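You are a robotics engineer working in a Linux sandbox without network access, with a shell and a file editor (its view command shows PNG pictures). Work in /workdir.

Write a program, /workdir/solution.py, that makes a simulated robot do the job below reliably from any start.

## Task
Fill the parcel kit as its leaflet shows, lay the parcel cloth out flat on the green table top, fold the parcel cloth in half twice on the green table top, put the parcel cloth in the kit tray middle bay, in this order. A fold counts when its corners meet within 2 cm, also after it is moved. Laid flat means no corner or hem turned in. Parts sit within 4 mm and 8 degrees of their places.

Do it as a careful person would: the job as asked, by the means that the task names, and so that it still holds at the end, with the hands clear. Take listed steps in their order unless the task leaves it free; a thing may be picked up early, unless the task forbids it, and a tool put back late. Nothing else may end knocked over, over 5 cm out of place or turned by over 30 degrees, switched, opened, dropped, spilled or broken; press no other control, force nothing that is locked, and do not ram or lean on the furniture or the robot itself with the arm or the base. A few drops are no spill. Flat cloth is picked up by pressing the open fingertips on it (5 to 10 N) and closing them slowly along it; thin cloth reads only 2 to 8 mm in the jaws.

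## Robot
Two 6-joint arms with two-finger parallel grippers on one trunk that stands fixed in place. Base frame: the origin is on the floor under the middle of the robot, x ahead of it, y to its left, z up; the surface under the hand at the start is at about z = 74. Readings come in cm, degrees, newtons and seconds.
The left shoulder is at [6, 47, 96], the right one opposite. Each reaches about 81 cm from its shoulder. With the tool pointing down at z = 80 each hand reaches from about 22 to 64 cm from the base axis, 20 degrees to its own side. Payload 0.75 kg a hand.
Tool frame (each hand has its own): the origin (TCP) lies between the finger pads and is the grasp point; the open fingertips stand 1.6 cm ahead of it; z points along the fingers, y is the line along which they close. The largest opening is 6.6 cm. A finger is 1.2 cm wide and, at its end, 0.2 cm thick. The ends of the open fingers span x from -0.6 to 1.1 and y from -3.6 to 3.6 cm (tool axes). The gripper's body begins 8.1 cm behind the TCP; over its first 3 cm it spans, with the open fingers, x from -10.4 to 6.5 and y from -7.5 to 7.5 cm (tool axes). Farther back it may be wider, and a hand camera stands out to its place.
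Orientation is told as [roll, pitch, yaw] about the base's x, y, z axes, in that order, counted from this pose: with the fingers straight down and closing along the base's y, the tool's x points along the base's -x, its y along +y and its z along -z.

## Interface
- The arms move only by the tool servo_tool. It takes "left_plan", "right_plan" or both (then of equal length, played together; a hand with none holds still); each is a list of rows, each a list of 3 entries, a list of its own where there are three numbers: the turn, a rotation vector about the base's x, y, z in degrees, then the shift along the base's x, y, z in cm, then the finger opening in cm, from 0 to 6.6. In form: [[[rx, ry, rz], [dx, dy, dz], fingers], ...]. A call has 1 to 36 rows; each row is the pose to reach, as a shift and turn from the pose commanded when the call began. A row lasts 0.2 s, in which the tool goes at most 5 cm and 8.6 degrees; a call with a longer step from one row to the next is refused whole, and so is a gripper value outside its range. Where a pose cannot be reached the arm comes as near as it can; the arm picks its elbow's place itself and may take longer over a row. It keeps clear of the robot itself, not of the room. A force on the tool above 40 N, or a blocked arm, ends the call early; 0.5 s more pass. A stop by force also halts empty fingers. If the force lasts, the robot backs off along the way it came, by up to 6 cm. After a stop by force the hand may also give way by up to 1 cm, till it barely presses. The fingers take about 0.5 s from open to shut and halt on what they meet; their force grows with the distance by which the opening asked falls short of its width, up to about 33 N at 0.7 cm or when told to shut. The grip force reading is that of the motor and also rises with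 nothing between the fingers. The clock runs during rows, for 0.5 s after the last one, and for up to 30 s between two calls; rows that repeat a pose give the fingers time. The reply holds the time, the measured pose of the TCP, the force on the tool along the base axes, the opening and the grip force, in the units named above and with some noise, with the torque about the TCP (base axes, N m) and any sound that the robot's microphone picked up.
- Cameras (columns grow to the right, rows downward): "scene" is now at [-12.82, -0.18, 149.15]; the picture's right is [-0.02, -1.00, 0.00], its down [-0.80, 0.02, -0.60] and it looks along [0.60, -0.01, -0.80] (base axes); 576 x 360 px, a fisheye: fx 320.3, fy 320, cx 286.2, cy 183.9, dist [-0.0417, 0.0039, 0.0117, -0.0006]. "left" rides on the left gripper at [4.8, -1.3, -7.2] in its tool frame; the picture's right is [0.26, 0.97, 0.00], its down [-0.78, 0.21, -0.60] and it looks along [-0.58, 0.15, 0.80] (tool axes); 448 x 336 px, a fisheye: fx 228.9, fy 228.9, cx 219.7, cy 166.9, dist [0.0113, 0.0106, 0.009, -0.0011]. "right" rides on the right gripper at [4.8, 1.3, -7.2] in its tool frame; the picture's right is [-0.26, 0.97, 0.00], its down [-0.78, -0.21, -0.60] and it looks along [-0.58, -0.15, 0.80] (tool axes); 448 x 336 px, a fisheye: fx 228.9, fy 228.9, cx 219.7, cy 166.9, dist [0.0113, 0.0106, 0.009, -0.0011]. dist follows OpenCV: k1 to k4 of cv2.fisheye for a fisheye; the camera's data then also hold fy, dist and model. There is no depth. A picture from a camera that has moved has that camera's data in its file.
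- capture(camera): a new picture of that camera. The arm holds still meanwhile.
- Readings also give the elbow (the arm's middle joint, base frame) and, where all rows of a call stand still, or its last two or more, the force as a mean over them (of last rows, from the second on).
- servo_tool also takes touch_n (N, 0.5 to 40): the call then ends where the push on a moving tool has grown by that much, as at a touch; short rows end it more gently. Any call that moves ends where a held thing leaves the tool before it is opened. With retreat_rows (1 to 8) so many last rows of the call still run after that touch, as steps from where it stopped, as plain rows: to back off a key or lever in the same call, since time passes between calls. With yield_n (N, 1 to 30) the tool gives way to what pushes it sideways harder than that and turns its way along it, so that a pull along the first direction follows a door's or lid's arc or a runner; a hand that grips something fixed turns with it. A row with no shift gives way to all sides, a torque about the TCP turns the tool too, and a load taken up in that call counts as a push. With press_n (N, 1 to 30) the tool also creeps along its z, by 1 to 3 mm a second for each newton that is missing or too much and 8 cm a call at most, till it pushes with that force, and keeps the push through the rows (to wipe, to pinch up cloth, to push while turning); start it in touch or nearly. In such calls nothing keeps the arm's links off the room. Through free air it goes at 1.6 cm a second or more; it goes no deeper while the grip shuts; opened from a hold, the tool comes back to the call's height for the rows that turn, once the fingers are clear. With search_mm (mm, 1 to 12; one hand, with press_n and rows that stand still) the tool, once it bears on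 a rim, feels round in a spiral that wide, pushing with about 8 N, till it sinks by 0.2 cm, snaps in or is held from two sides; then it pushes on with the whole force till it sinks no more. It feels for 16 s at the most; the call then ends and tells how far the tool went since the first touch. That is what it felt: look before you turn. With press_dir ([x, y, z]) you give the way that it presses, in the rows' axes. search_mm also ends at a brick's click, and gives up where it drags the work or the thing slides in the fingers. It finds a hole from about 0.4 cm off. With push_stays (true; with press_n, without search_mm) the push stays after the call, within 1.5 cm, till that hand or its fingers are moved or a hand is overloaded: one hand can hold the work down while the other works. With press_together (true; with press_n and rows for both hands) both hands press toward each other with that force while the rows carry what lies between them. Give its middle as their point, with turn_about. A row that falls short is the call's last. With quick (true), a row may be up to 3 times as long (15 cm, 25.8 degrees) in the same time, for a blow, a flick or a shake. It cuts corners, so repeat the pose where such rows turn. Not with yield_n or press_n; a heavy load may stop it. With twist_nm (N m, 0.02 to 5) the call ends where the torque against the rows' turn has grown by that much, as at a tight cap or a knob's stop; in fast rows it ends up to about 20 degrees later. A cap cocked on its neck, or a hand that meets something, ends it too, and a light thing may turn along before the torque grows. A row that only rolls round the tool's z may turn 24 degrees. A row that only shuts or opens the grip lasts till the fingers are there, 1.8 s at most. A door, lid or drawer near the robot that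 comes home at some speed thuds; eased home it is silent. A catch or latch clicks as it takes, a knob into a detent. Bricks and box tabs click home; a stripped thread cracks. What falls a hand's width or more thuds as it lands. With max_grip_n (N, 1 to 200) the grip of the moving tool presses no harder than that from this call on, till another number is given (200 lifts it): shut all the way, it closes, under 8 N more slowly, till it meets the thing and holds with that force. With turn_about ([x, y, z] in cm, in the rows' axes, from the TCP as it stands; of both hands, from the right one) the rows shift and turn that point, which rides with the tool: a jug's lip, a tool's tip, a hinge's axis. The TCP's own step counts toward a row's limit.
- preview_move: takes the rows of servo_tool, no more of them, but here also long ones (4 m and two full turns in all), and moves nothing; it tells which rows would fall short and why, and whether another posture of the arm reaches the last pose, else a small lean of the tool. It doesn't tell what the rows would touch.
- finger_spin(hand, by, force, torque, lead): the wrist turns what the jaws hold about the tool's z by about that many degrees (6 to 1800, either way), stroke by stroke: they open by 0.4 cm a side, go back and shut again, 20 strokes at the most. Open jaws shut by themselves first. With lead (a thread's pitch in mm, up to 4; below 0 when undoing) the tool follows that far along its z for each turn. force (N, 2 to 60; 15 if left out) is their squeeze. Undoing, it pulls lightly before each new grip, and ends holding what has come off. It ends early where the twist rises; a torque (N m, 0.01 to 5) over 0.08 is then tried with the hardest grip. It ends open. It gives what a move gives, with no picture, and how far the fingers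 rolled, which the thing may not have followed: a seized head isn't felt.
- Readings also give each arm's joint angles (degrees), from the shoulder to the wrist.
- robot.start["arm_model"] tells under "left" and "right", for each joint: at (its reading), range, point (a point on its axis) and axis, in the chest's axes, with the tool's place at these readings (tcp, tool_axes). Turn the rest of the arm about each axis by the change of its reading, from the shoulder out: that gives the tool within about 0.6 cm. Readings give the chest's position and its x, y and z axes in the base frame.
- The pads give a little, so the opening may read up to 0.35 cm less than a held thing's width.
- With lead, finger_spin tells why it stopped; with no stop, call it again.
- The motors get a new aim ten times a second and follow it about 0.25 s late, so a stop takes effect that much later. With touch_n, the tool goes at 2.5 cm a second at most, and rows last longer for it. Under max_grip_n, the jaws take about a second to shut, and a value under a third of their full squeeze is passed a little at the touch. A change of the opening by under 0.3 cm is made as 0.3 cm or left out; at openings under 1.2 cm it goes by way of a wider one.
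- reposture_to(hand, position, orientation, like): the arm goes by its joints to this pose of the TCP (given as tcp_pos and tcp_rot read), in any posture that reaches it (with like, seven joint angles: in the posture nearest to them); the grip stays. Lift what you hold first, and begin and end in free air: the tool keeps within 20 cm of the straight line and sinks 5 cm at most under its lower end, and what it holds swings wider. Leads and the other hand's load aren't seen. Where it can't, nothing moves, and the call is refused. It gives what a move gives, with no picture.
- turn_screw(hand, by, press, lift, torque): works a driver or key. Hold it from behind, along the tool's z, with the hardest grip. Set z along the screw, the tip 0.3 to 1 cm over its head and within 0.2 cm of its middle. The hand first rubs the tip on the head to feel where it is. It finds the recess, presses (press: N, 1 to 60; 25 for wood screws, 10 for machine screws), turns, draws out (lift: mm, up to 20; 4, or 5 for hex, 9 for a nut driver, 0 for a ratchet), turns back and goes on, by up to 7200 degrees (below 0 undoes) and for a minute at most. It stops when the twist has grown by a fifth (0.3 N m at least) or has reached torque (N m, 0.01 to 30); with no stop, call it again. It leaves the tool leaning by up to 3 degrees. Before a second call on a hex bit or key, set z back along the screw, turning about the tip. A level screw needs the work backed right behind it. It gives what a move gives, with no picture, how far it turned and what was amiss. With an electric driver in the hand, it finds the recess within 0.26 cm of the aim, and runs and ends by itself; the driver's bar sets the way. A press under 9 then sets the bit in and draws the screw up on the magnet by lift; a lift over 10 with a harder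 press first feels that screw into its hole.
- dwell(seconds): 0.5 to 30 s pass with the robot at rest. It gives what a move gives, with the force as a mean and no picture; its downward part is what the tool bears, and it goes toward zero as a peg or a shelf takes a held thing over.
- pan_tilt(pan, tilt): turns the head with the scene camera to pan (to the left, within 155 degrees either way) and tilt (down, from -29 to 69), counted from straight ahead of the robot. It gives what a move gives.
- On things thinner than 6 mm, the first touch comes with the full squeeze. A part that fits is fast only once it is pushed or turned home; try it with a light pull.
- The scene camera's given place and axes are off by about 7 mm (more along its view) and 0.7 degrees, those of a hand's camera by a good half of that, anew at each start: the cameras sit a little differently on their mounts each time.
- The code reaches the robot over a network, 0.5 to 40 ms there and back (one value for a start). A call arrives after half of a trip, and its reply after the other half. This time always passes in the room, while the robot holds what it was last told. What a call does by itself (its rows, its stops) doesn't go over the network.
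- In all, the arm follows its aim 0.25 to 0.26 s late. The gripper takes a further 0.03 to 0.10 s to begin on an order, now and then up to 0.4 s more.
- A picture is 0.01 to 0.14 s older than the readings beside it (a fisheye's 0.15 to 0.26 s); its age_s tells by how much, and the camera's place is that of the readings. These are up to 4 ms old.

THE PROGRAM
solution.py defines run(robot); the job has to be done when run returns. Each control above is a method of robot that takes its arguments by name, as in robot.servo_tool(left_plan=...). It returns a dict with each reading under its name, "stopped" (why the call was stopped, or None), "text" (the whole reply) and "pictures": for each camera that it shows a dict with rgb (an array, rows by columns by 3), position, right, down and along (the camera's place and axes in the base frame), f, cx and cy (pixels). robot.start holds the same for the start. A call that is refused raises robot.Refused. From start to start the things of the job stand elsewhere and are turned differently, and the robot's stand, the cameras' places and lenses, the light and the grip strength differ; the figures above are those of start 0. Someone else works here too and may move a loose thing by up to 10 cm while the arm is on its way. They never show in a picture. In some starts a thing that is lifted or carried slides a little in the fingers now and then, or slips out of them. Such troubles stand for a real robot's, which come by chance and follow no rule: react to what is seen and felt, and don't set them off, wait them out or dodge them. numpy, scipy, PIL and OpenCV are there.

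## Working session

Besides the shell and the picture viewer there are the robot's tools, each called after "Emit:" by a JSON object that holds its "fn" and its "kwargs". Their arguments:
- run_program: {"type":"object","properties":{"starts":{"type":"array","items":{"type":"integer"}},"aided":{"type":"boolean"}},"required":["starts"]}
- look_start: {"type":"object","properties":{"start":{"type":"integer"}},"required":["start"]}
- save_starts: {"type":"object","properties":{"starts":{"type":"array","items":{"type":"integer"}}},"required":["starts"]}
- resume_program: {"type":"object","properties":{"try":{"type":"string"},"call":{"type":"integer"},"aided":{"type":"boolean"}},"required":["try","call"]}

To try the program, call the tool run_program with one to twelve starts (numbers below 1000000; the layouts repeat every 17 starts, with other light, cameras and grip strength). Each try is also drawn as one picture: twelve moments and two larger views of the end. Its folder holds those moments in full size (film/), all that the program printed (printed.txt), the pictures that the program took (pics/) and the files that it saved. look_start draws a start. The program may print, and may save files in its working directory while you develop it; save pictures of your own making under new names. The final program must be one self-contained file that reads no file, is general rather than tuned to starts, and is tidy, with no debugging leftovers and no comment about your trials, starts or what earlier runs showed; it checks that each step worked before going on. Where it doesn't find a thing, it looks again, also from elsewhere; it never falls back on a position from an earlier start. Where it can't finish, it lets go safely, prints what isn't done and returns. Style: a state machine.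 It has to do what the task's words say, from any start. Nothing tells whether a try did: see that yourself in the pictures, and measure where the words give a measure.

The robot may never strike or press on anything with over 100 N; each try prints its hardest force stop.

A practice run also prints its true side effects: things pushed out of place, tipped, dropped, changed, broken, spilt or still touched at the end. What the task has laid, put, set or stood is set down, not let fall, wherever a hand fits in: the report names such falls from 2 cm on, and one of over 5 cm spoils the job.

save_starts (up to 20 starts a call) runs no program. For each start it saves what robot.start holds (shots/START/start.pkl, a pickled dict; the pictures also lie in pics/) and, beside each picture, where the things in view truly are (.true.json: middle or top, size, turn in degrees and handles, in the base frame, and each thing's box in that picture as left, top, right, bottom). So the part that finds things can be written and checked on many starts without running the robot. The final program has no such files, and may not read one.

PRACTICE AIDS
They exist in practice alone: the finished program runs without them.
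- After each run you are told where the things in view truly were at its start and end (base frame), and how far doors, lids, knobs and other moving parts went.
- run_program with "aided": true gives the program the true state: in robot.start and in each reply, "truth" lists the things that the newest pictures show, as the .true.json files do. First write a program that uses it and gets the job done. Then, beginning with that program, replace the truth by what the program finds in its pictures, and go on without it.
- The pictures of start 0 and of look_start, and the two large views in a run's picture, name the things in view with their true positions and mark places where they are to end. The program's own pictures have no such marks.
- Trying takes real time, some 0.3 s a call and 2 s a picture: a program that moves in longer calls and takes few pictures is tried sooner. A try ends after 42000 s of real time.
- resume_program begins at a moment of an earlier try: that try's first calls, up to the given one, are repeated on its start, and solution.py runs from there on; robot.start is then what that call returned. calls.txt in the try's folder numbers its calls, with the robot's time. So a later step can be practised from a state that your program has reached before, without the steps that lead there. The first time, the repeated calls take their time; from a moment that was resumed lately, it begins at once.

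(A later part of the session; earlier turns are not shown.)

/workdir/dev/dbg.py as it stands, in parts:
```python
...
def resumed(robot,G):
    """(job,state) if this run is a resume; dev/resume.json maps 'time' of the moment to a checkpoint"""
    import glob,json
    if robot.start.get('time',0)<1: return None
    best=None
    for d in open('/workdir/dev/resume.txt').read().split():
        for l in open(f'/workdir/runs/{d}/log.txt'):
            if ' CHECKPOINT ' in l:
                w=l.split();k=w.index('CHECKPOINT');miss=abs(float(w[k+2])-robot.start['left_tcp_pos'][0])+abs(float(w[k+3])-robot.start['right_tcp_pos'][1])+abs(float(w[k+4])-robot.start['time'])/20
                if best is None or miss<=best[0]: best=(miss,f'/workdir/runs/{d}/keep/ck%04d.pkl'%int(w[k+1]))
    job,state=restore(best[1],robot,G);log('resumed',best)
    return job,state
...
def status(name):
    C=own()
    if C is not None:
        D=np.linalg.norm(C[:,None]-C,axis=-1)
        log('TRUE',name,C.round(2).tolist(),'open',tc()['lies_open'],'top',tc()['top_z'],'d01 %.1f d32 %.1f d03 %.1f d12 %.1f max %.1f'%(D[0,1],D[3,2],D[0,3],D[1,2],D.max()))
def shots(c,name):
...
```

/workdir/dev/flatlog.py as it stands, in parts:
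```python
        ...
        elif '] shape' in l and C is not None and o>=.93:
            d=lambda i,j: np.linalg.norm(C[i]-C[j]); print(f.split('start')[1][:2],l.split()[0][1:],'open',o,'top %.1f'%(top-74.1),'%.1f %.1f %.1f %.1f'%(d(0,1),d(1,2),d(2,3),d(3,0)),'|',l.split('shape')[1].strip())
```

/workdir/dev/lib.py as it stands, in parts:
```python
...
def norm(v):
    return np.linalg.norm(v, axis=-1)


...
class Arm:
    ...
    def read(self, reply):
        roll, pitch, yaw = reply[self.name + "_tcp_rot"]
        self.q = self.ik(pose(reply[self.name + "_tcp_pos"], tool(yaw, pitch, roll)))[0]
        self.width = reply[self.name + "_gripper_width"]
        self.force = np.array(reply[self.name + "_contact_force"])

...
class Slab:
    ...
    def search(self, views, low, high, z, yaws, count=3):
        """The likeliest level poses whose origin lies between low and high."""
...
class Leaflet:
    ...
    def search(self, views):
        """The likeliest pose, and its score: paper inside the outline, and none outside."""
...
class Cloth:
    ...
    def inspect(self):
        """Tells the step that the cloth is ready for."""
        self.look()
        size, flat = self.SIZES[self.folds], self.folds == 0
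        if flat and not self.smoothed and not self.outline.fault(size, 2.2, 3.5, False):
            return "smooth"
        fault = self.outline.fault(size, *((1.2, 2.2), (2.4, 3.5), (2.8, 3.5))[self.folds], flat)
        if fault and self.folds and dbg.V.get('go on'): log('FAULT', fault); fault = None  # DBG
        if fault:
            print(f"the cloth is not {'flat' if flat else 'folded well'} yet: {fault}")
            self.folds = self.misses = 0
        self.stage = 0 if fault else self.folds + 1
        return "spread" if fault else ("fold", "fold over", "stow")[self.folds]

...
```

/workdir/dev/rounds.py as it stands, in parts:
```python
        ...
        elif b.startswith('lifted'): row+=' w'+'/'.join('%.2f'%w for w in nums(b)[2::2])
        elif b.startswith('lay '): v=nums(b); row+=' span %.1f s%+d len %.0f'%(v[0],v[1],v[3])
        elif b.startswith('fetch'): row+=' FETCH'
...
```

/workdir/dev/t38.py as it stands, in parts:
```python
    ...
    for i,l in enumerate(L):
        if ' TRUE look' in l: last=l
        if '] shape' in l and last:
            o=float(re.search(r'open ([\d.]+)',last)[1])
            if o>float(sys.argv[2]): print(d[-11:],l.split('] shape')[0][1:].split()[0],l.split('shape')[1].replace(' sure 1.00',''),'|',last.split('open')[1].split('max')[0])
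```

```bash
cd /workdir; cat > dev/tl.py <<'EOF'
# timeline of the cloth part: tl.py RUN [starts]
import glob,re,sys,numpy as np
for d in sorted(glob.glob('/workdir/runs/'+sys.argv[1]+'_start*')):
    if len(sys.argv)>2 and int(d.split('start')[-1]) not in eval(sys.argv[2]): continue
    try: L=open(d+'/log.txt').read().splitlines()
    except: continue
    print('==',d.split('/')[-1]); st=None; line=''; C=None; folds=0
    for l in L:
        n=l[1:].split()[0]; t=l.split('] ',1)[-1]
        if t.startswith('STATE'):
            st=' '.join(t.split(' CHECKPOINT')[0].split()[1:])
            if st in('spread','smooth','fetch','fold','fold over','stow','regain'): line+=' '+st.upper()
        if t.startswith('pair') and C is not None:
            P=[(np.array(m[0].split(),float),m[1]) for m in re.findall(r'\[([-\d. ]+)\] [-\d.]+ ([\d.]+)',t)]
            pair=' '.join('c%d(%.1f|%s)'%((D:=np.linalg.norm(C[:,:2]-p,axis=1)).argmin(),D.min(),s[1:]) for p,s in P)+' s%s'%t.split()[3][:2]
        if t.startswith('stretch'): line+=' '+pair+' span %.1f'%float(t.split()[1])
        if t.startswith('lifted'): line+=' w'+'/'.join(re.findall(r' ([\d.]+)\)',t))
        if t.startswith('RETRY') and st not in('take','seat'): line+=' !'+t[6:40]
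        if t.startswith('did') : mins=float(t.split()[-1])
        if t.startswith('TRUE look'):
            C=np.array(eval(t[10:t.index(' open')].replace(') (','),(').replace(' ',',').replace(',,',',')))
            D=np.linalg.norm(C[:,None]-C,axis=-1); o=re.search(r'open ([\d.]+)',t)[1]
            s='%.1f %.1f %.1f %.1f'%(D[0,1],D[3,2],D[0,3],D[1,2])
            print('%s -> [%s %.0fm] %s d %s'%(line,n,mins,o,s)+(' max %.1f'%D.max() if D.max()<25 else '')); line=''
    print(line,L[-1][:60])
EOF
python3 dev/tl.py 021
```

```text
== 021_start75
 !the right camera's sightings do no -> [364 41m] 0.32 d 12.4 20.2 20.6 16.2
 SPREAD w0.43/0.21 c0(0.2|.16) c3(0.3|.43) s1. span 21.8 -> [392 49m] 0.60 d 16.1 29.7 28.7 23.4
 SPREAD w0.23/0.16 c2(0.2|.50) c3(0.1|.61) s-1 span 27.6 -> [422 57m] 0.75 d 28.8 28.6 28.7 31.9
 SPREAD w0.21/0.16 c1(0.3|.70) c0(1.0|.45) s1. span 24.6 -> [452 66m] 0.80 d 26.2 28.3 33.1 28.7
 SPREAD w0.23/0.20 c0(1.0|.45) c3(1.4|.58) s1. span 35.7 -> [479 75m] 0.95 d 28.4 27.7 40.3 35.2
 SPREAD w0.23/0.23 c1(0.7|.36) c2(3.0|.13) s-1 span 32.4 -> [507 83m] 0.95 d 27.5 28.8 41.0 38.1
 SMOOTH -> [524 87m] 0.95 d 27.8 28.9 41.2 37.9
 SPREAD w0.21/0.21 c0(1.0|.27) c3(0.1|.44) s1. span 36.7 -> [549 94m] 0.94 d 28.4 27.4 39.1 41.4
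 SMOOTH -> [559 96m] 0.96 d 28.3 27.5 39.4 41.5
 SPREAD w0.00/0.23 w0.26 c1(0.6|.39) c2(0.1|.67) s-1 span 37.0 -> [592 105m] 0.98 d 29.4 28.5 41.2 40.5
 SMOOTH -> [610 109m] 0.98 d 29.4 29.0 41.1 40.4
 FOLD w0.81/1.02 -> [627 114m] 0.52 d 1.2 2.0 41.2 41.4
 FOLD OVER w0.38/0.26 -> [655 120m] 0.26 d 0.5 1.7 0.6 2.0 max 2.0
 STOW w0.68 [681 1438] REAL MIN 129.72 cpu 116.22
== 021_start76
 -> [335 37m] 0.34 d 12.0 20.1 18.8 18.5
 SPREAD w0.23/0.21 c0(0.1|.31) c3(0.2|.35) s1. span 35.1 -> [374 44m] 0.98 d 28.8 29.1 40.7 41.2
 SMOOTH -> [390 46m] 0.98 d 29.1 29.0 40.9 41.2
 FOLD w0.42/0.25 -> [408 49m] 0.50 d 6.1 1.6 41.4 37.0
 FOLD OVER w0.23/0.29 w0.25 -> [446 62m] 0.27 d 6.4 1.4 1.7 6.1 max 7.3
 STOW w0.61 [472 887] REAL MIN 72.46 cpu 78.17
== 021_start77
 -> [356 42m] 0.28 d 12.5 19.8 16.3 13.3 max 24.1
 SPREAD w0.25/0.25 c0(5.4|.03) c3(0.1|.55) s1. span 28.5 -> [390 51m] 0.69 d 18.0 29.4 28.4 30.0
 SPREAD w0.23/0.21 c3(0.4|.72) c2(0.2|.65) s1. span 27.5 -> [422 62m] 0.73 d 23.8 25.6 27.6 32.4
 SPREAD w0.32/0.25 c0(0.4|.19) c3(5.8|.01) s1. span 26.6 -> [449 72m] 0.62 d 22.9 23.4 27.4 21.2
 SPREAD !the cloth has been moved REGAIN -> [463 73m] 0.62 d 22.9 23.4 27.4 21.2
 SPREAD w0.32/0.29 c0(0.6|.02) c3(4.8|.43) s1. span 30.2 -> [489 84m] 0.82 d 29.1 22.1 36.6 34.0
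 SPREAD w0.23/0.40 c1(0.2|.52) c2(3.4|.06) s-1 span 33.0 -> [512 91m] 0.96 d 29.1 24.7 37.2 39.1
 SPREAD w0.23/0.25 c1(0.2|.57) c2(0.7|.14) s-1 span 35.9 -> [538 99m] 0.96 d 28.8 25.5 37.1 40.9
 SPREAD FETCH w0.21 -> [556 105m] 0.18 d 14.5 3.8 7.2 10.3 max 14.5
 SPREAD [556 1132] REAL MIN 105.36 cpu 111.87
== 021_start78
 -> [303 37m] 0.34 d 12.9 24.0 19.6 16.2
 SPREAD w0.19/0.23 !the cloth has left the fingers REGAIN -> [326 41m] 0.25 d 13.2 10.9 10.0 14.5 max 22.7
 SPREAD w0.27/0.34 c1(6.7|.25) c3(5.4|.19) s-1 span 22.7 -> [358 50m] 0.53 d 16.5 12.6 31.4 6.6
 SPREAD w0.23/0.30 c0(0.2|.31) c3(0.8|.03) s1. span 29.8 -> [384 63m] 0.81 d 28.1 25.3 34.6 34.9
 SPREAD w0.00/0.23 w0.23 c1(0.2|.61) c2(0.1|.34) s-1 span 37.9 -> [419 72m] 0.97 d 28.9 27.8 41.3 40.7
 SMOOTH -> [435 76m] 0.97 d 29.1 28.5 41.2 40.6
 FOLD w0.27/0.91 -> [452 81m] 0.52 d 2.7 1.1 41.0 41.2
 FOLD OVER w1.10/0.38 -> [480 87m] 0.26 d 2.9 16.2 1.7 15.7 max 16.2
 STOW w0.46 [505 1040] REAL MIN 97.65 cpu 87.82
== 021_start79
 [220 465] REAL MIN 125.00 cpu 4006.56
== 021_start80
 -> [338 42m] 0.33 d 12.2 23.3 20.3 15.4
 SPREAD w0.00/0.24 w0.38 c0(5.6|.45) c3(0.1|.70) s1. span 34.3 -> [385 56m] 0.82 d 17.1 29.6 40.0 39.7
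 SPREAD w0.19/0.22 c3(0.4|.38) c2(0.2|.75) s1. span 27.6 -> [413 66m] 0.81 d 27.1 26.0 31.1 37.2
 SPREAD w0.35/0.22 c2(0.1|.61) c1(0.2|.56) s1. span 39.4 -> [446 74m] 0.96 d 26.5 28.4 41.4 40.5
 SMOOTH -> [468 78m] 0.96 d 26.5 28.8 41.0 40.5
 SPREAD w0.19/0.24 c3(0.6|.39) c0(0.2|.66) s-1 span 38.8 -> [493 86m] 0.97 d 28.0 28.9 40.4 41.0
 SMOOTH -> [509 89m] 0.96 d 28.4 29.3 39.9 41.2
 FOLD w0.22/0.89 -> [528 94m] 0.51 d 1.5 2.1 41.3 41.3
 FOLD OVER w0.86/0.24 -> [557 101m] 0.26 d 1.6 2.0 3.6 1.5 max 3.6
 STOW w0.24 w0.43 -> [590 112m] 0.26 d 2.7 3.2 3.6 3.8 max 5.0
 STOW !the right hand cannot take the pac REGAIN -> [600 113m] 0.26 d 2.7 3.2 3.6 3.8 max 5.0
 STOW w0.46 [626 1262] REAL MIN 122.83 cpu 93.84
== 021_start81
 -> [317 37m] 0.32 d 12.5 16.8 19.6 14.1 max 24.6
 SPREAD w0.23/0.23 c0(5.3|.30) c2(3.3|.40) s-1 span 37.6 -> [354 44m] 0.43 d 17.3 21.1 24.7 38.3
 SPREAD w0.19/0.21 c1(0.3|.43) c3(1.6|.01) s1. span 42.2 -> [398 53m] 0.57 d 27.1 27.5 39.0 39.4
 SPREAD w0.21/0.17 c2(0.2|.47) c3(0.6|.13) s-1 span 24.6 -> [424 65m] 0.62 d 23.9 28.2 23.4 28.9
 SPREAD w0.25/0.21 c2(0.4|.47) c3(8.1|.03) s-1 span 24.1 -> [451 73m] 0.60 d 19.6 25.3 21.6 31.2
 SPREAD w0.23/0.21 c2(0.5|.42) c1(0.4|.48) s1. span 37.2 -> [484 80m] 0.91 d 20.3 28.4 38.0 39.8
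 SPREAD w0.25/0.21 c3(1.0|.18) c0(4.4|.30) s-1 span 37.2 -> [509 89m] 0.87 d 21.9 29.1 38.9 41.0
 SPREAD w0.21/0.25 c2(0.6|.57) c1(0.4|.30) s1. span 36.9 -> [538 95m] 0.95 d 28.3 28.8 39.1 40.9
 SMOOTH -> [560 99m] 0.96 d 28.4 28.8 39.3 41.1
 SPREAD FETCH w0.25 -> [578 105m] 0.19 d 11.1 14.7 4.6 8.6 max 19.2
 SPREAD [578 1162] REAL MIN 105.32 cpu 113.94
== 021_start82
 -> [296 34m] 0.32 d 13.0 25.3 17.7 14.2
 SPREAD w0.20/0.20 c0(5.1|.35) c3(0.0|.79) s1. span 27.0 -> [329 42m] 0.61 d 20.0 29.7 26.8 26.5
 SPREAD w0.16/0.23 c1(2.7|.50) c2(0.3|.56) s-1 span 24.3 -> [354 50m] 0.75 d 16.7 29.5 37.4 32.5
 SPREAD w0.21/0.20 c0(1.6|.08) c3(0.2|.67) s1. span 35.6 -> [378 60m] 0.97 d 28.9 28.3 39.3 40.8
 SMOOTH -> [389 63m] 0.96 d 28.8 28.4 38.9 40.8
 SPREAD w0.11/0.20 w0.23 c1(0.3|.60) c2(0.1|.70) s-1 span 36.9 -> [421 72m] 0.99 d 29.0 29.6 40.9 41.1
 SMOOTH -> [435 74m] 0.98 d 29.1 29.6 40.8 40.9
 FOLD w0.23/0.90 -> [452 80m] 0.50 d 2.2 2.4 39.1 41.3
 FOLD OVER w0.30/0.27 -> [480 86m] 0.26 d 2.6 1.6 2.1 1.2 max 2.6
 STOW w0.63 -> [506 93m] 0.26 d 3.2 1.9 1.8 2.8 max 3.5
 STOW w0.23 w0.27 w0.27 -> [546 105m] 0.27 d 3.8 2.4 1.4 4.0 max 4.0
 STOW w0.55 -> [568 111m] 0.23 d 2.0 2.3 1.8 4.6 max 4.6
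 STOW w0.43 [593 1186] REAL MIN 120.31 cpu 92.59
== 021_start83
 -> [319 40m] 0.26 d 14.0 13.4 14.3 15.8
 SPREAD w0.18/0.18 c0(4.9|.06) c2(1.3|.27) s-1 span 37.2 -> [354 48m] 0.46 d 15.5 22.3 20.1 36.5
 SPREAD w0.14/0.20 c1(0.3|.44) c2(1.3|.03) s1. span 35.1 -> [379 58m] 0.67 d 29.2 26.8 27.1 41.0
 SPREAD w0.19/0.19 c1(0.3|.39) c2(0.3|.03) s1. span 38.1 -> [405 67m] 0.90 d 29.0 23.7 40.8 37.2
 SPREAD w0.24/0.00 w0.25 c0(0.2|.57) c3(0.1|.25) s-1 span 38.0 -> [435 76m] 0.93 d 29.0 26.6 40.2 40.1
 SPREAD w0.22/0.23 c1(0.4|.60) c2(0.1|.40) s1. span 37.0 -> [458 83m] 0.96 d 29.3 28.6 40.2 41.0
 SMOOTH -> [474 86m] 0.95 d 28.9 28.7 40.6 40.5
 SPREAD w0.25/0.23 c2(0.2|.55) c3(0.6|.23) s1. span 25.1 -> [505 95m] 0.85 d 29.4 28.8 32.5 31.5
 SPREAD w0.22/0.41 c3(0.0|.31) c0(2.8|.36) s1. span 36.7 -> [532 105m] 0.86 d 24.6 27.4 35.8 35.2
 SPREAD [532 1130] REAL MIN 105.27 cpu 94.47
== 021_start84
 -> [340 39m] 0.30 d 12.7 20.9 18.2 16.1 max 24.4
 SPREAD w0.23/0.23 c0(5.5|.27) c3(0.2|.51) s1. span 36.9 -> [383 48m] 0.93 d 25.0 29.4 36.6 41.4
 SMOOTH -> [399 49m] 0.93 d 25.0 29.3 36.5 41.4
 SPREAD w0.23/0.23 c1(0.4|.52) c2(0.1|.59) s-1 span 37.3 -> [424 59m] 0.93 d 27.3 28.9 37.6 39.3
 SMOOTH -> [446 63m] 0.95 d 28.3 29.2 38.0 40.2
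 SPREAD w0.21/0.19 c0(1.2|.64) c3(0.5|.43) s1. span 35.8 -> [469 71m] 0.95 d 28.9 29.3 34.9 41.5
 SMOOTH -> [479 73m] 0.96 d 28.7 29.4 37.6 41.5
 FOLD w0.23/0.21 -> [496 78m] 0.51 d 2.5 4.5 39.5 41.7
 FOLD OVER w0.21/0.29 w0.21 w0.21 -> [544 91m] 0.27 d 1.7 14.2 3.2 13.6 max 14.2
 STOW w0.48 -> [564 96m] 0.27 d 0.9 14.0 4.0 11.4 max 14.0
 STOW w0.19 w0.23 w0.23 -> [604 108m] 0.28 d 2.4 13.8 2.0 13.2 max 13.8
 STOW w0.48 -> [624 114m] 0.27 d 1.5 15.1 2.2 14.1 max 15.1
 STOW w0.48 [649 1332] REAL MIN 124.41 cpu 98.24
== 021_start85
 -> [341 44m] 0.33 d 11.8 21.7 24.6 17.7
 SPREAD w0.20/0.20 !the cloth has left the fingers REGAIN -> [364 50m] 0.24 d 9.7 26.7 10.2 13.9
 SPREAD w0.70/0.31 c3(1.7|.09) c2(12.6|.30) s-1 span 33.7 -> [399 63m] 0.65 d 22.7 28.5 33.5 17.5
 SPREAD w0.20/0.27 c1(0.2|.71) c2(12.9|.29) s1. span 24.5 -> [427 72m] 0.68 d 27.1 24.3 30.8 20.6
 SPREAD w0.23/0.23 c0(0.4|.51) c3(0.1|.62) s-1 span 37.1 -> [461 81m] 0.91 d 28.8 23.3 40.8 40.1
 SPREAD w0.23/0.23 c0(0.1|.57) c3(0.4|.65) s-1 span 36.8 -> [489 89m] 0.98 d 28.9 28.0 40.8 40.6
 SPREAD w0.23/0.20 c0(0.2|.48) c3(0.1|.59) s-1 span 36.8 -> [517 96m] 0.97 d 28.8 28.2 41.2 40.6
 SMOOTH -> [530 98m] 0.96 d 28.8 28.1 40.7 40.6
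 SPREAD w0.04/0.20 w0.08 w0.08 c2(1.1|.58) c3(0.1|.35) s1. span 27.2 -> [577 111m] 0.76 d 28.8 28.0 33.2 30.4
 SPREAD [577 1188] REAL MIN 111.12 cpu 101.17
== 021_start86
 -> [329 39m] 0.29 d 13.2 22.4 13.9 14.4
 SPREAD w0.27/0.22 c0(5.5|.06) c3(0.3|.53) s1. span 34.5 -> [366 49m] 0.68 d 14.2 28.4 33.9 33.8
 SPREAD w0.19/0.27 c3(0.3|.12) c2(0.4|.80) s1. span 27.1 -> [392 58m] 0.79 d 27.3 28.8 28.1 34.3
 SPREAD w0.35/0.16 c2(1.1|.20) c1(0.1|.54) s1. span 37.5 -> [419 68m] 0.95 d 26.7 29.4 41.4 40.0
 SMOOTH -> [432 70m] 0.97 d 28.7 29.4 41.4 40.5
 FOLD w0.24/0.24 -> [450 75m] 0.52 d 3.2 3.0 41.0 41.3
 FOLD OVER w0.22/0.22 w0.22/0.22 w0.24/0.22 -> [499 87m] 0.27 d 16.8 1.5 16.0 2.2 max 17.4
 STOW w0.24 w0.86 -> [529 95m] 0.27 d 17.1 1.2 15.5 1.4 max 17.1
 STOW !the right hand cannot take the pac REGAIN -> [539 95m] 0.27 d 17.1 1.2 15.5 1.4 max 17.1
 STOW w0.49 -> [559 101m] 0.27 d 17.2 1.8 14.1 1.7 max 17.2
 STOW !the right hand cannot take the pac REGAIN -> [569 102m] 0.27 d 17.2 1.8 14.1 1.7 max 17.2
 STOW !the right hand cannot take the pac REGAIN -> [579 102m] 0.27 d 17.2 1.8 14.1 1.7 max 17.2
 STOW w0.49 -> [599 109m] 0.27 d 17.1 6.2 10.1 1.4 max 17.1
 STOW !the right hand cannot take the pac REGAIN -> [609 109m] 0.27 d 17.1 6.2 10.1 1.4 max 17.1
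 STOW !the right hand cannot take the pac REGAIN -> [619 110m] 0.27 d 17.1 6.2 10.1 1.4 max 17.1
 STOW w0.49 -> [639 116m] 0.27 d 16.9 4.9 11.0 1.3 max 16.9
 STOW !the right hand cannot take the pac REGAIN -> [649 117m] 0.27 d 16.9 4.9 11.0 1.3 max 16.9
 STOW !the right hand cannot take the pac REGAIN -> [659 117m] 0.27 d 16.9 4.9 11.0 1.3 max 16.9
 STOW w0.49 [680 1328] REAL MIN 123.48 cpu 103.73
```

```bash
cd /workdir; ls runs | tail -14; wc -l src/*.py dev/e10.py
```

```text
## 29 Dec 01:45: 016 fold: hem between hands rolled back, leading finger in a loop dragged cloth. Building own offline cloth sim (dev/jit.py, dev/sim.py) to screen strategies.
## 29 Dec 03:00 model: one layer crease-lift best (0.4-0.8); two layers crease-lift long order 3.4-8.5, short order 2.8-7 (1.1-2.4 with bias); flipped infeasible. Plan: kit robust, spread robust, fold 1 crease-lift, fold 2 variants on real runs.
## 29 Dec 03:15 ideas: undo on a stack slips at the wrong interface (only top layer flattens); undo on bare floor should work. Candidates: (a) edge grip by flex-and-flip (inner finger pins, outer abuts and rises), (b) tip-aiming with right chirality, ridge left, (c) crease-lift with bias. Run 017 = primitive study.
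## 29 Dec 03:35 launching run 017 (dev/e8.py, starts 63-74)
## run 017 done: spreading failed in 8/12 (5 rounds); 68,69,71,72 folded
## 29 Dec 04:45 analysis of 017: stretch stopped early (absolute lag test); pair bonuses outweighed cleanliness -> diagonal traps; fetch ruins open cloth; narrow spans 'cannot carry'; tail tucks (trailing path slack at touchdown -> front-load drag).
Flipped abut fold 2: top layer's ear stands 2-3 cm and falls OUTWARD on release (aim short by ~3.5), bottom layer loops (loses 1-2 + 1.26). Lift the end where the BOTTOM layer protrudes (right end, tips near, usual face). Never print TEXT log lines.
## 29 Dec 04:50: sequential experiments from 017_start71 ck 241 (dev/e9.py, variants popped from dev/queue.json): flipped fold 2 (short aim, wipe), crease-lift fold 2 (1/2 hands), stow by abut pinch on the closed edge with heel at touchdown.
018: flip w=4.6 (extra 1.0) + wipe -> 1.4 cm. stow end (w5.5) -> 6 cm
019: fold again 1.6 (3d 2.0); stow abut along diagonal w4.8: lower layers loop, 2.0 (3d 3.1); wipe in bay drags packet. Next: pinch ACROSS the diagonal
020: fold 1.6 (3d 1.7) w/ wipe 5.0; stow ACROSS diagonal (d3.8, w6.4): 3 layers stay within 1.3, bottom layer slipped out of the jaws while hanging.
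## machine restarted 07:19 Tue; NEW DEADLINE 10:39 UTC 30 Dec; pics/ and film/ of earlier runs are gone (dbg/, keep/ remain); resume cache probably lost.
## 29 Dec 08:00 final-form cloth written (smooth, fold_over, stow across). Run 021 = dev/e10.py aided, starts 75-86, real kit, stow variants across/vee/abut (2 table trials first)
## 021 result: kit 11/11; cloth 0/11 (many rounds; stow trials destroyed packets)
019_start71
020_start71
021_start75
021_start76
021_start77
021_start78
021_start79
021_start80
021_start81
021_start82
021_start83
021_start84
021_start85
021_start86
   327 src/a_base.py
   565 src/b_vision.py
    58 src/c_calib.py
   315 src/d_rig.py
   275 src/e_find.py
   132 src/e_outline.py
   558 src/f_kit.py
   293 src/g_cloth.py
   489 src/h_cloth.py
   161 src/z_job.py
   102 dev/e10.py
  3275 total
```

```bash
cd /workdir; cat src/g_cloth.py
```

```text
# ---------------------------------------------------------------- handling cloth

LEANS = np.array([np.zeros(3)] + [angle * axis for angle in (12, 24, 36, 48) for axis in ring(12)])
LEANED = np.array([rot(lean) for lean in LEANS])


def trailing(end, away, length, drag, slack=0.0):
    """Stops that lay hanging cloth down so that it trails from just short of end in the direction away.

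    It hangs taut all the way, so its tail is dragged a little; any slack is piled up halfway along.
    """
    laid, dragged, piled = np.array([[-0.12, 0.04, 0.16, 0.33, 0.55, 0.78, 0.92], [0, 0.25, 0.6, 0.7, 0.8, 0.9, 0.97],
                                     [1, 1, 1, 1, 0, 0, 0]])[..., None]
    length -= slack
    return (end + (length * (1 - laid.clip(0)) ** 1.7 + drag * (1 - dragged)) * away
            + (length * (1 - laid) + slack * piled + 0.7) * Z)


def upright_yaw(T):
    return heading(swing(T[:3, 2], -Z) @ T[:3, 1]) - 90


def contact(T):
    """The point of the shut fingertips that bears on the table at this pose, in the tool's axes."""
    return PAD - 0.85 * np.clip(T[..., 2, :1] / 0.2, -1, 1) * X


class Grab:
    """A pinch: the open fingertips stand about a point, and the hand moves on by its draw while they shut.

    They close along a heading, give or take the slack; the heel raises the finger on the heading's side.
    The cloth is then carried through the stops (places for the fingertips, with the hand's spins about
    the vertical) to the landing, a pinch that is undone.
    """

    def __init__(self, point, closing, opening, draw=np.zeros(3), slack=0, heel=0.0):
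        self.point, self.closing, self.opening, self.draw, self.slack = point, closing, opening, draw, slack
        self.heel = rot(heel * turn(2, closing - 90)[:, 0])
        self.stops, self.spins, self.leans, self.landing = (), (), np.zeros(3), None

    @property
    def shut(self):
        return self.point + self.draw

    def attitudes(self, yaw):
        """The orientations of the tool that serve at this yaw, and their costs."""
        pitches = np.arange(-48, 49, 4)
        return self.heel @ tool(yaw, pitches), (pitches / 28) ** 2

    def widen(self, by):
        """Opens it wider, on the side to which the hand draws; tells how far that moves the shut fingers."""
        by = min(by, OPEN - self.opening)
        shift = by / 2 * unit(self.draw)
        self.point, self.draw, self.opening = self.point + shift, self.draw + shift, self.opening + by
        return 2 * shift


class Ear:
    """A corner whose edges run along and across, with a line that leads into the cloth from so far inside them."""

    def __init__(self, tip, along, across, angle, margins):
        self.tip, self.along, self.across = tip, along, across
        self.start = tip + np.dot(margins, (along, across))
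        self.way = turn(2, angle)[:2, 0] @ (along, across)

    def at(self, depth):
        return self.start + depth * self.way

    def pinch(self, opening, heel=0.0):
        """Gathers the ear towards the inner finger, which stands still."""
        return Grab(self.at(opening / 2), heading(self.way), opening, opening / 2 * self.way, heel=heel)


class Hands:
    """Pinches cloth with one hand or both, carries it and lays it down."""

    def __init__(self, rig, cloth):
        self.rig, self.cloth = rig, cloth

    @property
    def holding(self):
        return [arm for arm in self.rig.arms if arm.grip == 0 and not arm.load and arm.width > 0.07]

    # ------------------------------------------------------------ planning

    def stances(self, arm, point, yaw, lean=np.zeros(3)):
        """Poses and costs for holding the fingertips at a point, if possible with this lean."""
        R = LEANED @ rot(lean) @ tool(yaw)
        poses = pose(point - R @ PAD, R)
        return poses, (norm(LEANS) / 30) ** 2 + self.rig.effort(arm, poses, poses, 1.5, [self.cloth])

    def footings(self, arm, grab, yaw):
        """For each yaw about this one: that yaw, and poses and costs for the shut fingers."""
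        for off in range(-grab.slack, grab.slack + 1, 15):
            R, costs = grab.attitudes(yaw + off)
            poses = pose(grab.point, R) @ pose(-contact(R))
            poses[:, 2, 3] += grab.point[2] - lowest_tip(poses, grab.opening)
            efforts = self.rig.effort(arm, poses, shifted(poses, 5 * Z), grab.opening, [self.cloth])
            if grab.draw.any():
                poses = shifted(poses, grab.draw)
                efforts = np.maximum(efforts, self.rig.effort(arm, poses, poses, 1.5, [self.cloth]))
            yield yaw + off, poses, costs + (off / 25) ** 2 + efforts

    def pinches(self, arm, grab):
        return [entry for flip in (-90, 90) for entry in self.footings(arm, grab, grab.closing + flip)
                if np.isfinite(entry[2]).any()]

    def landings(self, arm, grab, yaw):
        """Poses and costs for undoing this pinch, for a hand that comes with about this yaw."""
        _, poses, costs = zip(*self.footings(arm, grab, yaw + wrap(grab.closing + 90 - yaw, 180)))
        return np.concatenate(poses), np.concatenate(costs)

    def ease(self, arm, grab):
        return min((costs.min() for _, _, costs in self.pinches(arm, grab)), default=np.inf)

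    def courses(self, arm, grab):
        """For each yaw at which the hand can pinch: the poses and costs at the pinch, each stop and the landing."""
        for yaw, poses, costs in self.pinches(arm, grab):
            last = [self.landings(arm, grab.landing, yaw + grab.spins[-1])] if grab.landing else []
            course = [(poses, costs)]
            for stop, spin, lean in zip(grab.stops, grab.spins, np.broadcast_to(grab.leans, (len(grab.stops), 3))):
                if all(np.isfinite(costs).any() for _, costs in course + last):
                    course.append(self.stances(arm, stop, yaw + spin, lean))
            if all(np.isfinite(costs).any() for _, costs in course + last):
                yield course + last

    def together(self, choices, before):
        """The cheapest cost and poses, one of each hand's choices, that keep the hands apart."""
        ranked = []
        for arm, (poses, costs) in choices.items():
            if before:
                jumps = np.abs(arm.ik(poses)[0] - arm.ik(before[arm])[0]).max(1)
                costs = np.where(jumps < 150, costs + norm(poses[:, :3, 2] - before[arm][:3, 2]), np.inf)
            best = np.argsort(costs)[:min(28, np.isfinite(costs).sum())]
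            centres, radii = arm.balls(poses[best], 2.5)
            ranked.append([(costs[k], poses[k], (own, radii)) for k, own in zip(best, centres)])
        for entries in sorted(itertools.product(*ranked), key=lambda entries: sum(e[0] for e in entries)):
            if len(entries) == 1 or apart(entries[0][2], entries[1][2]) > 2.0:
                return sum(e[0] for e in entries), {arm: e[1] for arm, e in zip(choices, entries)}
        return np.inf, None

    def plan(self, grabs):
        """The cost, and the hands' poses at the pinch, each stop and the landing."""
        def least(courses):
            return sum(costs.min() * (0.2 if k else 1) for course in courses for k, (_, costs) in enumerate(course))

        best = (np.inf, None)
        options = itertools.product(*(list(self.courses(arm, grab)) for arm, grab in grabs.items()))
        for courses in sorted(options, key=least)[:25]:
            total, plan = 0, []
            for choices in zip(*courses):
                if max(total, least(courses)) < best[0]:
                    cost, poses = self.together(dict(zip(grabs, choices)), plan and plan[-1])
                    total += cost * (0.2 if plan else 1)
                    plan.append(poses)
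            if len(plan) == len(courses[0]) and total < best[0]:
                best = (total, plan)
        return best

    def onward(self, stops, landings=None):
        """The poses that take the hands on through these stops, and to their landings; None if there are none."""
        yaws = {arm: upright_yaw(arm.tcp) for arm in stops}
        steps = [{arm: self.stances(arm, point, yaws[arm]) for arm, point in zip(stops, points)}
                 for points in zip(*stops.values())]
        if landings:
            steps.append({arm: self.landings(arm, grab, yaws[arm]) for arm, grab in landings.items()})
        plan = [{arm: arm.tcp for arm in stops}]
        for choices in steps:
            plan.append(self.together(choices, plan[-1])[1])
            if not plan[-1]:
                return None
        return plan[1:]

    # ------------------------------------------------------------ moving

    def staging(self, arm, T, away):
        """A pose in free air, farther from the other hand, from which the tool glides to T."""
        poses = np.array([shifted(T, 1.5 * away + back * unit(arm.shoulder - pos(T)) + up * Z)
                          for back, up in ((5, 3), (5, 8), (2.5, 8), (0, 8))] + [T])
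        ways = np.array([shifted(T, share * (pos(poses) - pos(T))) for share in (1, 0.7, 0.4)])
        gaps = self.rig.clearance(arm, ways.reshape(-1, 4, 4), alone=True).reshape(3, -1) + [[0], [0.5], [1]]
        return poses[np.where(arm.ik(poses)[1] > 0, np.minimum(gaps.min(0), 2.0), -np.inf).argmax()]

    def hover(self, poses, openings):
        """Brings the hands over these poses, and parks a hand that has none."""
        for arm, opening in openings.items():
            arm.grip = opening
        above = {arm: shifted(T, 5 * Z) for arm, T in poses.items()}
        goals = {arm: arm.park for arm in self.rig.arms if norm(pos(arm.tcp) - pos(arm.park)) > 3} | above
        crowded = len(above) == 2 and apart(*(arm.balls(T, OPEN) for arm, T in above.items())) < 7
        if crowded:
            middle = np.mean([pos(T) for T in above.values()], 0)
            goals = {arm: self.staging(arm, T, unit(pos(T) - middle)) for arm, T in above.items()}
        self.rig.go_all(goals)
        if crowded:
            self.rig.glide({arm: [T] for arm, T in above.items()})

    def press(self, poses, force):
        """Presses the fingertips down at these poses; gives the poses at which they bear."""
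        def push(poses):
            self.rig.must({arm: np.array([arm.pressing(arm.ik(T)[0], share * force) for share in (0, 0.4, 0.8, 1)])
                           for arm, T in poses.items()}, free=False, cloth="pressed")

        self.rig.glide({arm: [shifted(T, 0.3 * Z)] for arm, T in poses.items()}, 0.6, free=False, cloth="held")
        push(poses)
        gaps = {arm: arm.tcp[2, 3] - T[2, 3] for arm, T in poses.items()}
        others = {arm: shifted(poses[arm], (gap - 0.1 * (gap > 0)) * Z) for arm, gap in gaps.items() if abs(gap - 0.05) > 0.25}
        if others:
            push(others)
        log('pressed', [(pos(a.tcp) - pos(T), a.force, a.tcp[2, 1] * 57, a.tcp[2, 0] * 57) for a, T in poses.items()])  # DBG
        return poses | others

    def stroke(self, poses, moves, openings, force):
        """Presses the fingertips down and draws them along, while they slowly go to these openings."""
        poses = self.press(poses, force)
        rows = int(max(abs(openings[arm] - arm.width) for arm in poses) / 0.35) + 1
        shares = np.linspace(0, 1, rows + 1)[1:, None]
        paths = {arm: np.array([arm.pressing(q, force) for q in arm.ik(shifted(T, shares * moves[arm]))[0]])
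                 for arm, T in poses.items()}
        self.rig.must(paths, free=False, openings=openings, cloth="pressed", max_grip_n=200)
        log('stroked', [(pos(a.tcp) - pos(T) - moves[a], a.force, a.width) for a, T in poses.items()])  # DBG

    def lift(self, arms, height):
        """Raises the fingertips to this height, whether or not the pleats stay in them."""
        self.rig.glide({arm: [shifted(arm.tcp, (TABLE + height - lowest_tip(arm.tcp)) * Z)] for arm in arms},
                       0.9, free=False, cloth="held")

    def take(self, grabs, poses, least, force=9):
        """Pinches until each hand holds cloth of at least its given thickness."""
        for attempt in range(4):
            starts = {arm: shifted(T, -grabs[arm].draw) for arm, T in poses.items()}
            self.rig.glide({arm: [shifted(T, Z)] for arm, T in starts.items()})
            self.stroke(starts, {arm: grabs[arm].draw for arm in poses}, dict.fromkeys(poses, 0), force + attempt)
            self.lift(poses, 2.0)
            log('lifted', attempt, [(a.name, grabs[a].opening, a.width) for a in poses]); dbg.shots(self, 'pinched')  # DBG
            poses = {arm: T for arm, T in poses.items() if arm.width < (least[arm] if attempt < 2 else 0.07)}
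            if not poses:
                return
            if any(grabs[arm].draw.any() for arm in poses):
                self.undo(grabs, poses)
            poses = {arm: shifted(T, grabs[arm].widen(0.5)) for arm, T in poses.items()}
            self.rig.fingers({arm: grabs[arm].opening for arm in poses})
        raise Retry("a pinch caught no cloth")

    def carry(self, plan, step=2.0, free=False):
        if not plan:
            raise Retry("the hands cannot carry the cloth that way")
        self.rig.glide({arm: [poses[arm] for poses in plan] for arm in plan[0]}, step, free=free, cloth="held")
        if len(self.holding) < len(plan[0]):
            raise Retry("the cloth has left the fingers")

    def stretch(self, poses):
        """Draws the hands apart along y until the cloth holds them back; tells how far apart they are then."""
        (left, right), lags = self.rig.arms, []
        for _ in range(22):
            poses = {left: shifted(poses[left], 0.8 * Y), right: shifted(poses[right], -0.8 * Y)}
            self.carry([poses], 1.0)
            span = norm(apply(left.tcp, PAD) - apply(right.tcp, PAD))
            lags.append((poses[left] - poses[right] - left.tcp + right.tcp)[1, 3])
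            if lags[-1] > min(lags) + 0.8 or span > 41:
                break
        log('stretch', span, lags)  # DBG
        return span

    def undo(self, grabs, poses):
        """Opens the fingers while they press, which smooths the cloth between them."""
        self.stroke(poses, {arm: -grabs[arm].draw for arm in poses}, {arm: grabs[arm].opening for arm in poses}, 6)
        self.lift(poses, 1.8)

    def lay(self, grabs, plan):
        """Carries the cloth along the plan, undoes the pinches at its end, and draws the hands back."""
        self.carry(plan and plan[:-1] + [{arm: shifted(T, up * Z) for arm, T in plan[-1].items()} for up in (2.4, 0.9)], 1.7)
        dbg.shots(self, 'landing')  # DBG
        self.undo(grabs, plan[-1])
        self.rig.glide({arm: [shifted(arm.tcp, 7 * Z)] for arm in grabs})

    def loosen(self, arms, opening, move, way_out):
        """Opens the fingers a little while the hands make a small move, and draws them out of the cloth."""
        self.rig.glide({arm: [shifted(arm.tcp, move)] for arm in arms}, norm(move) / 4, free=False, cloth="held",
                       openings=dict.fromkeys(arms, opening))
        self.rig.glide({arm: [shifted(arm.tcp, way_out), shifted(arm.tcp, way_out + 6 * Z)] for arm in arms},
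                       1.5, free=False, cloth="held")

    def wipe(self, grabs, poses):
        """Smooths ears outward: of each hand, the inner finger pins the cloth while the other sweeps over it."""
        self.rig.glide({arm: [shifted(T, 3.5 * Z)] for arm, T in poses.items()}, 1.5, openings=dict.fromkeys(poses, 0.9))
        self.stroke(poses, {arm: -0.86 * grabs[arm].draw for arm in poses}, dict.fromkeys(poses, OPEN), 5)
        self.lift(poses, 8)

    def release(self, arms):
        self.rig.fingers({arm: 4.0 for arm in arms}, step=1.5)
        self.rig.glide({arm: [shifted(arm.tcp, 2 * Z), shifted(arm.tcp, 9 * Z)] for arm in arms}, 1.8)
```

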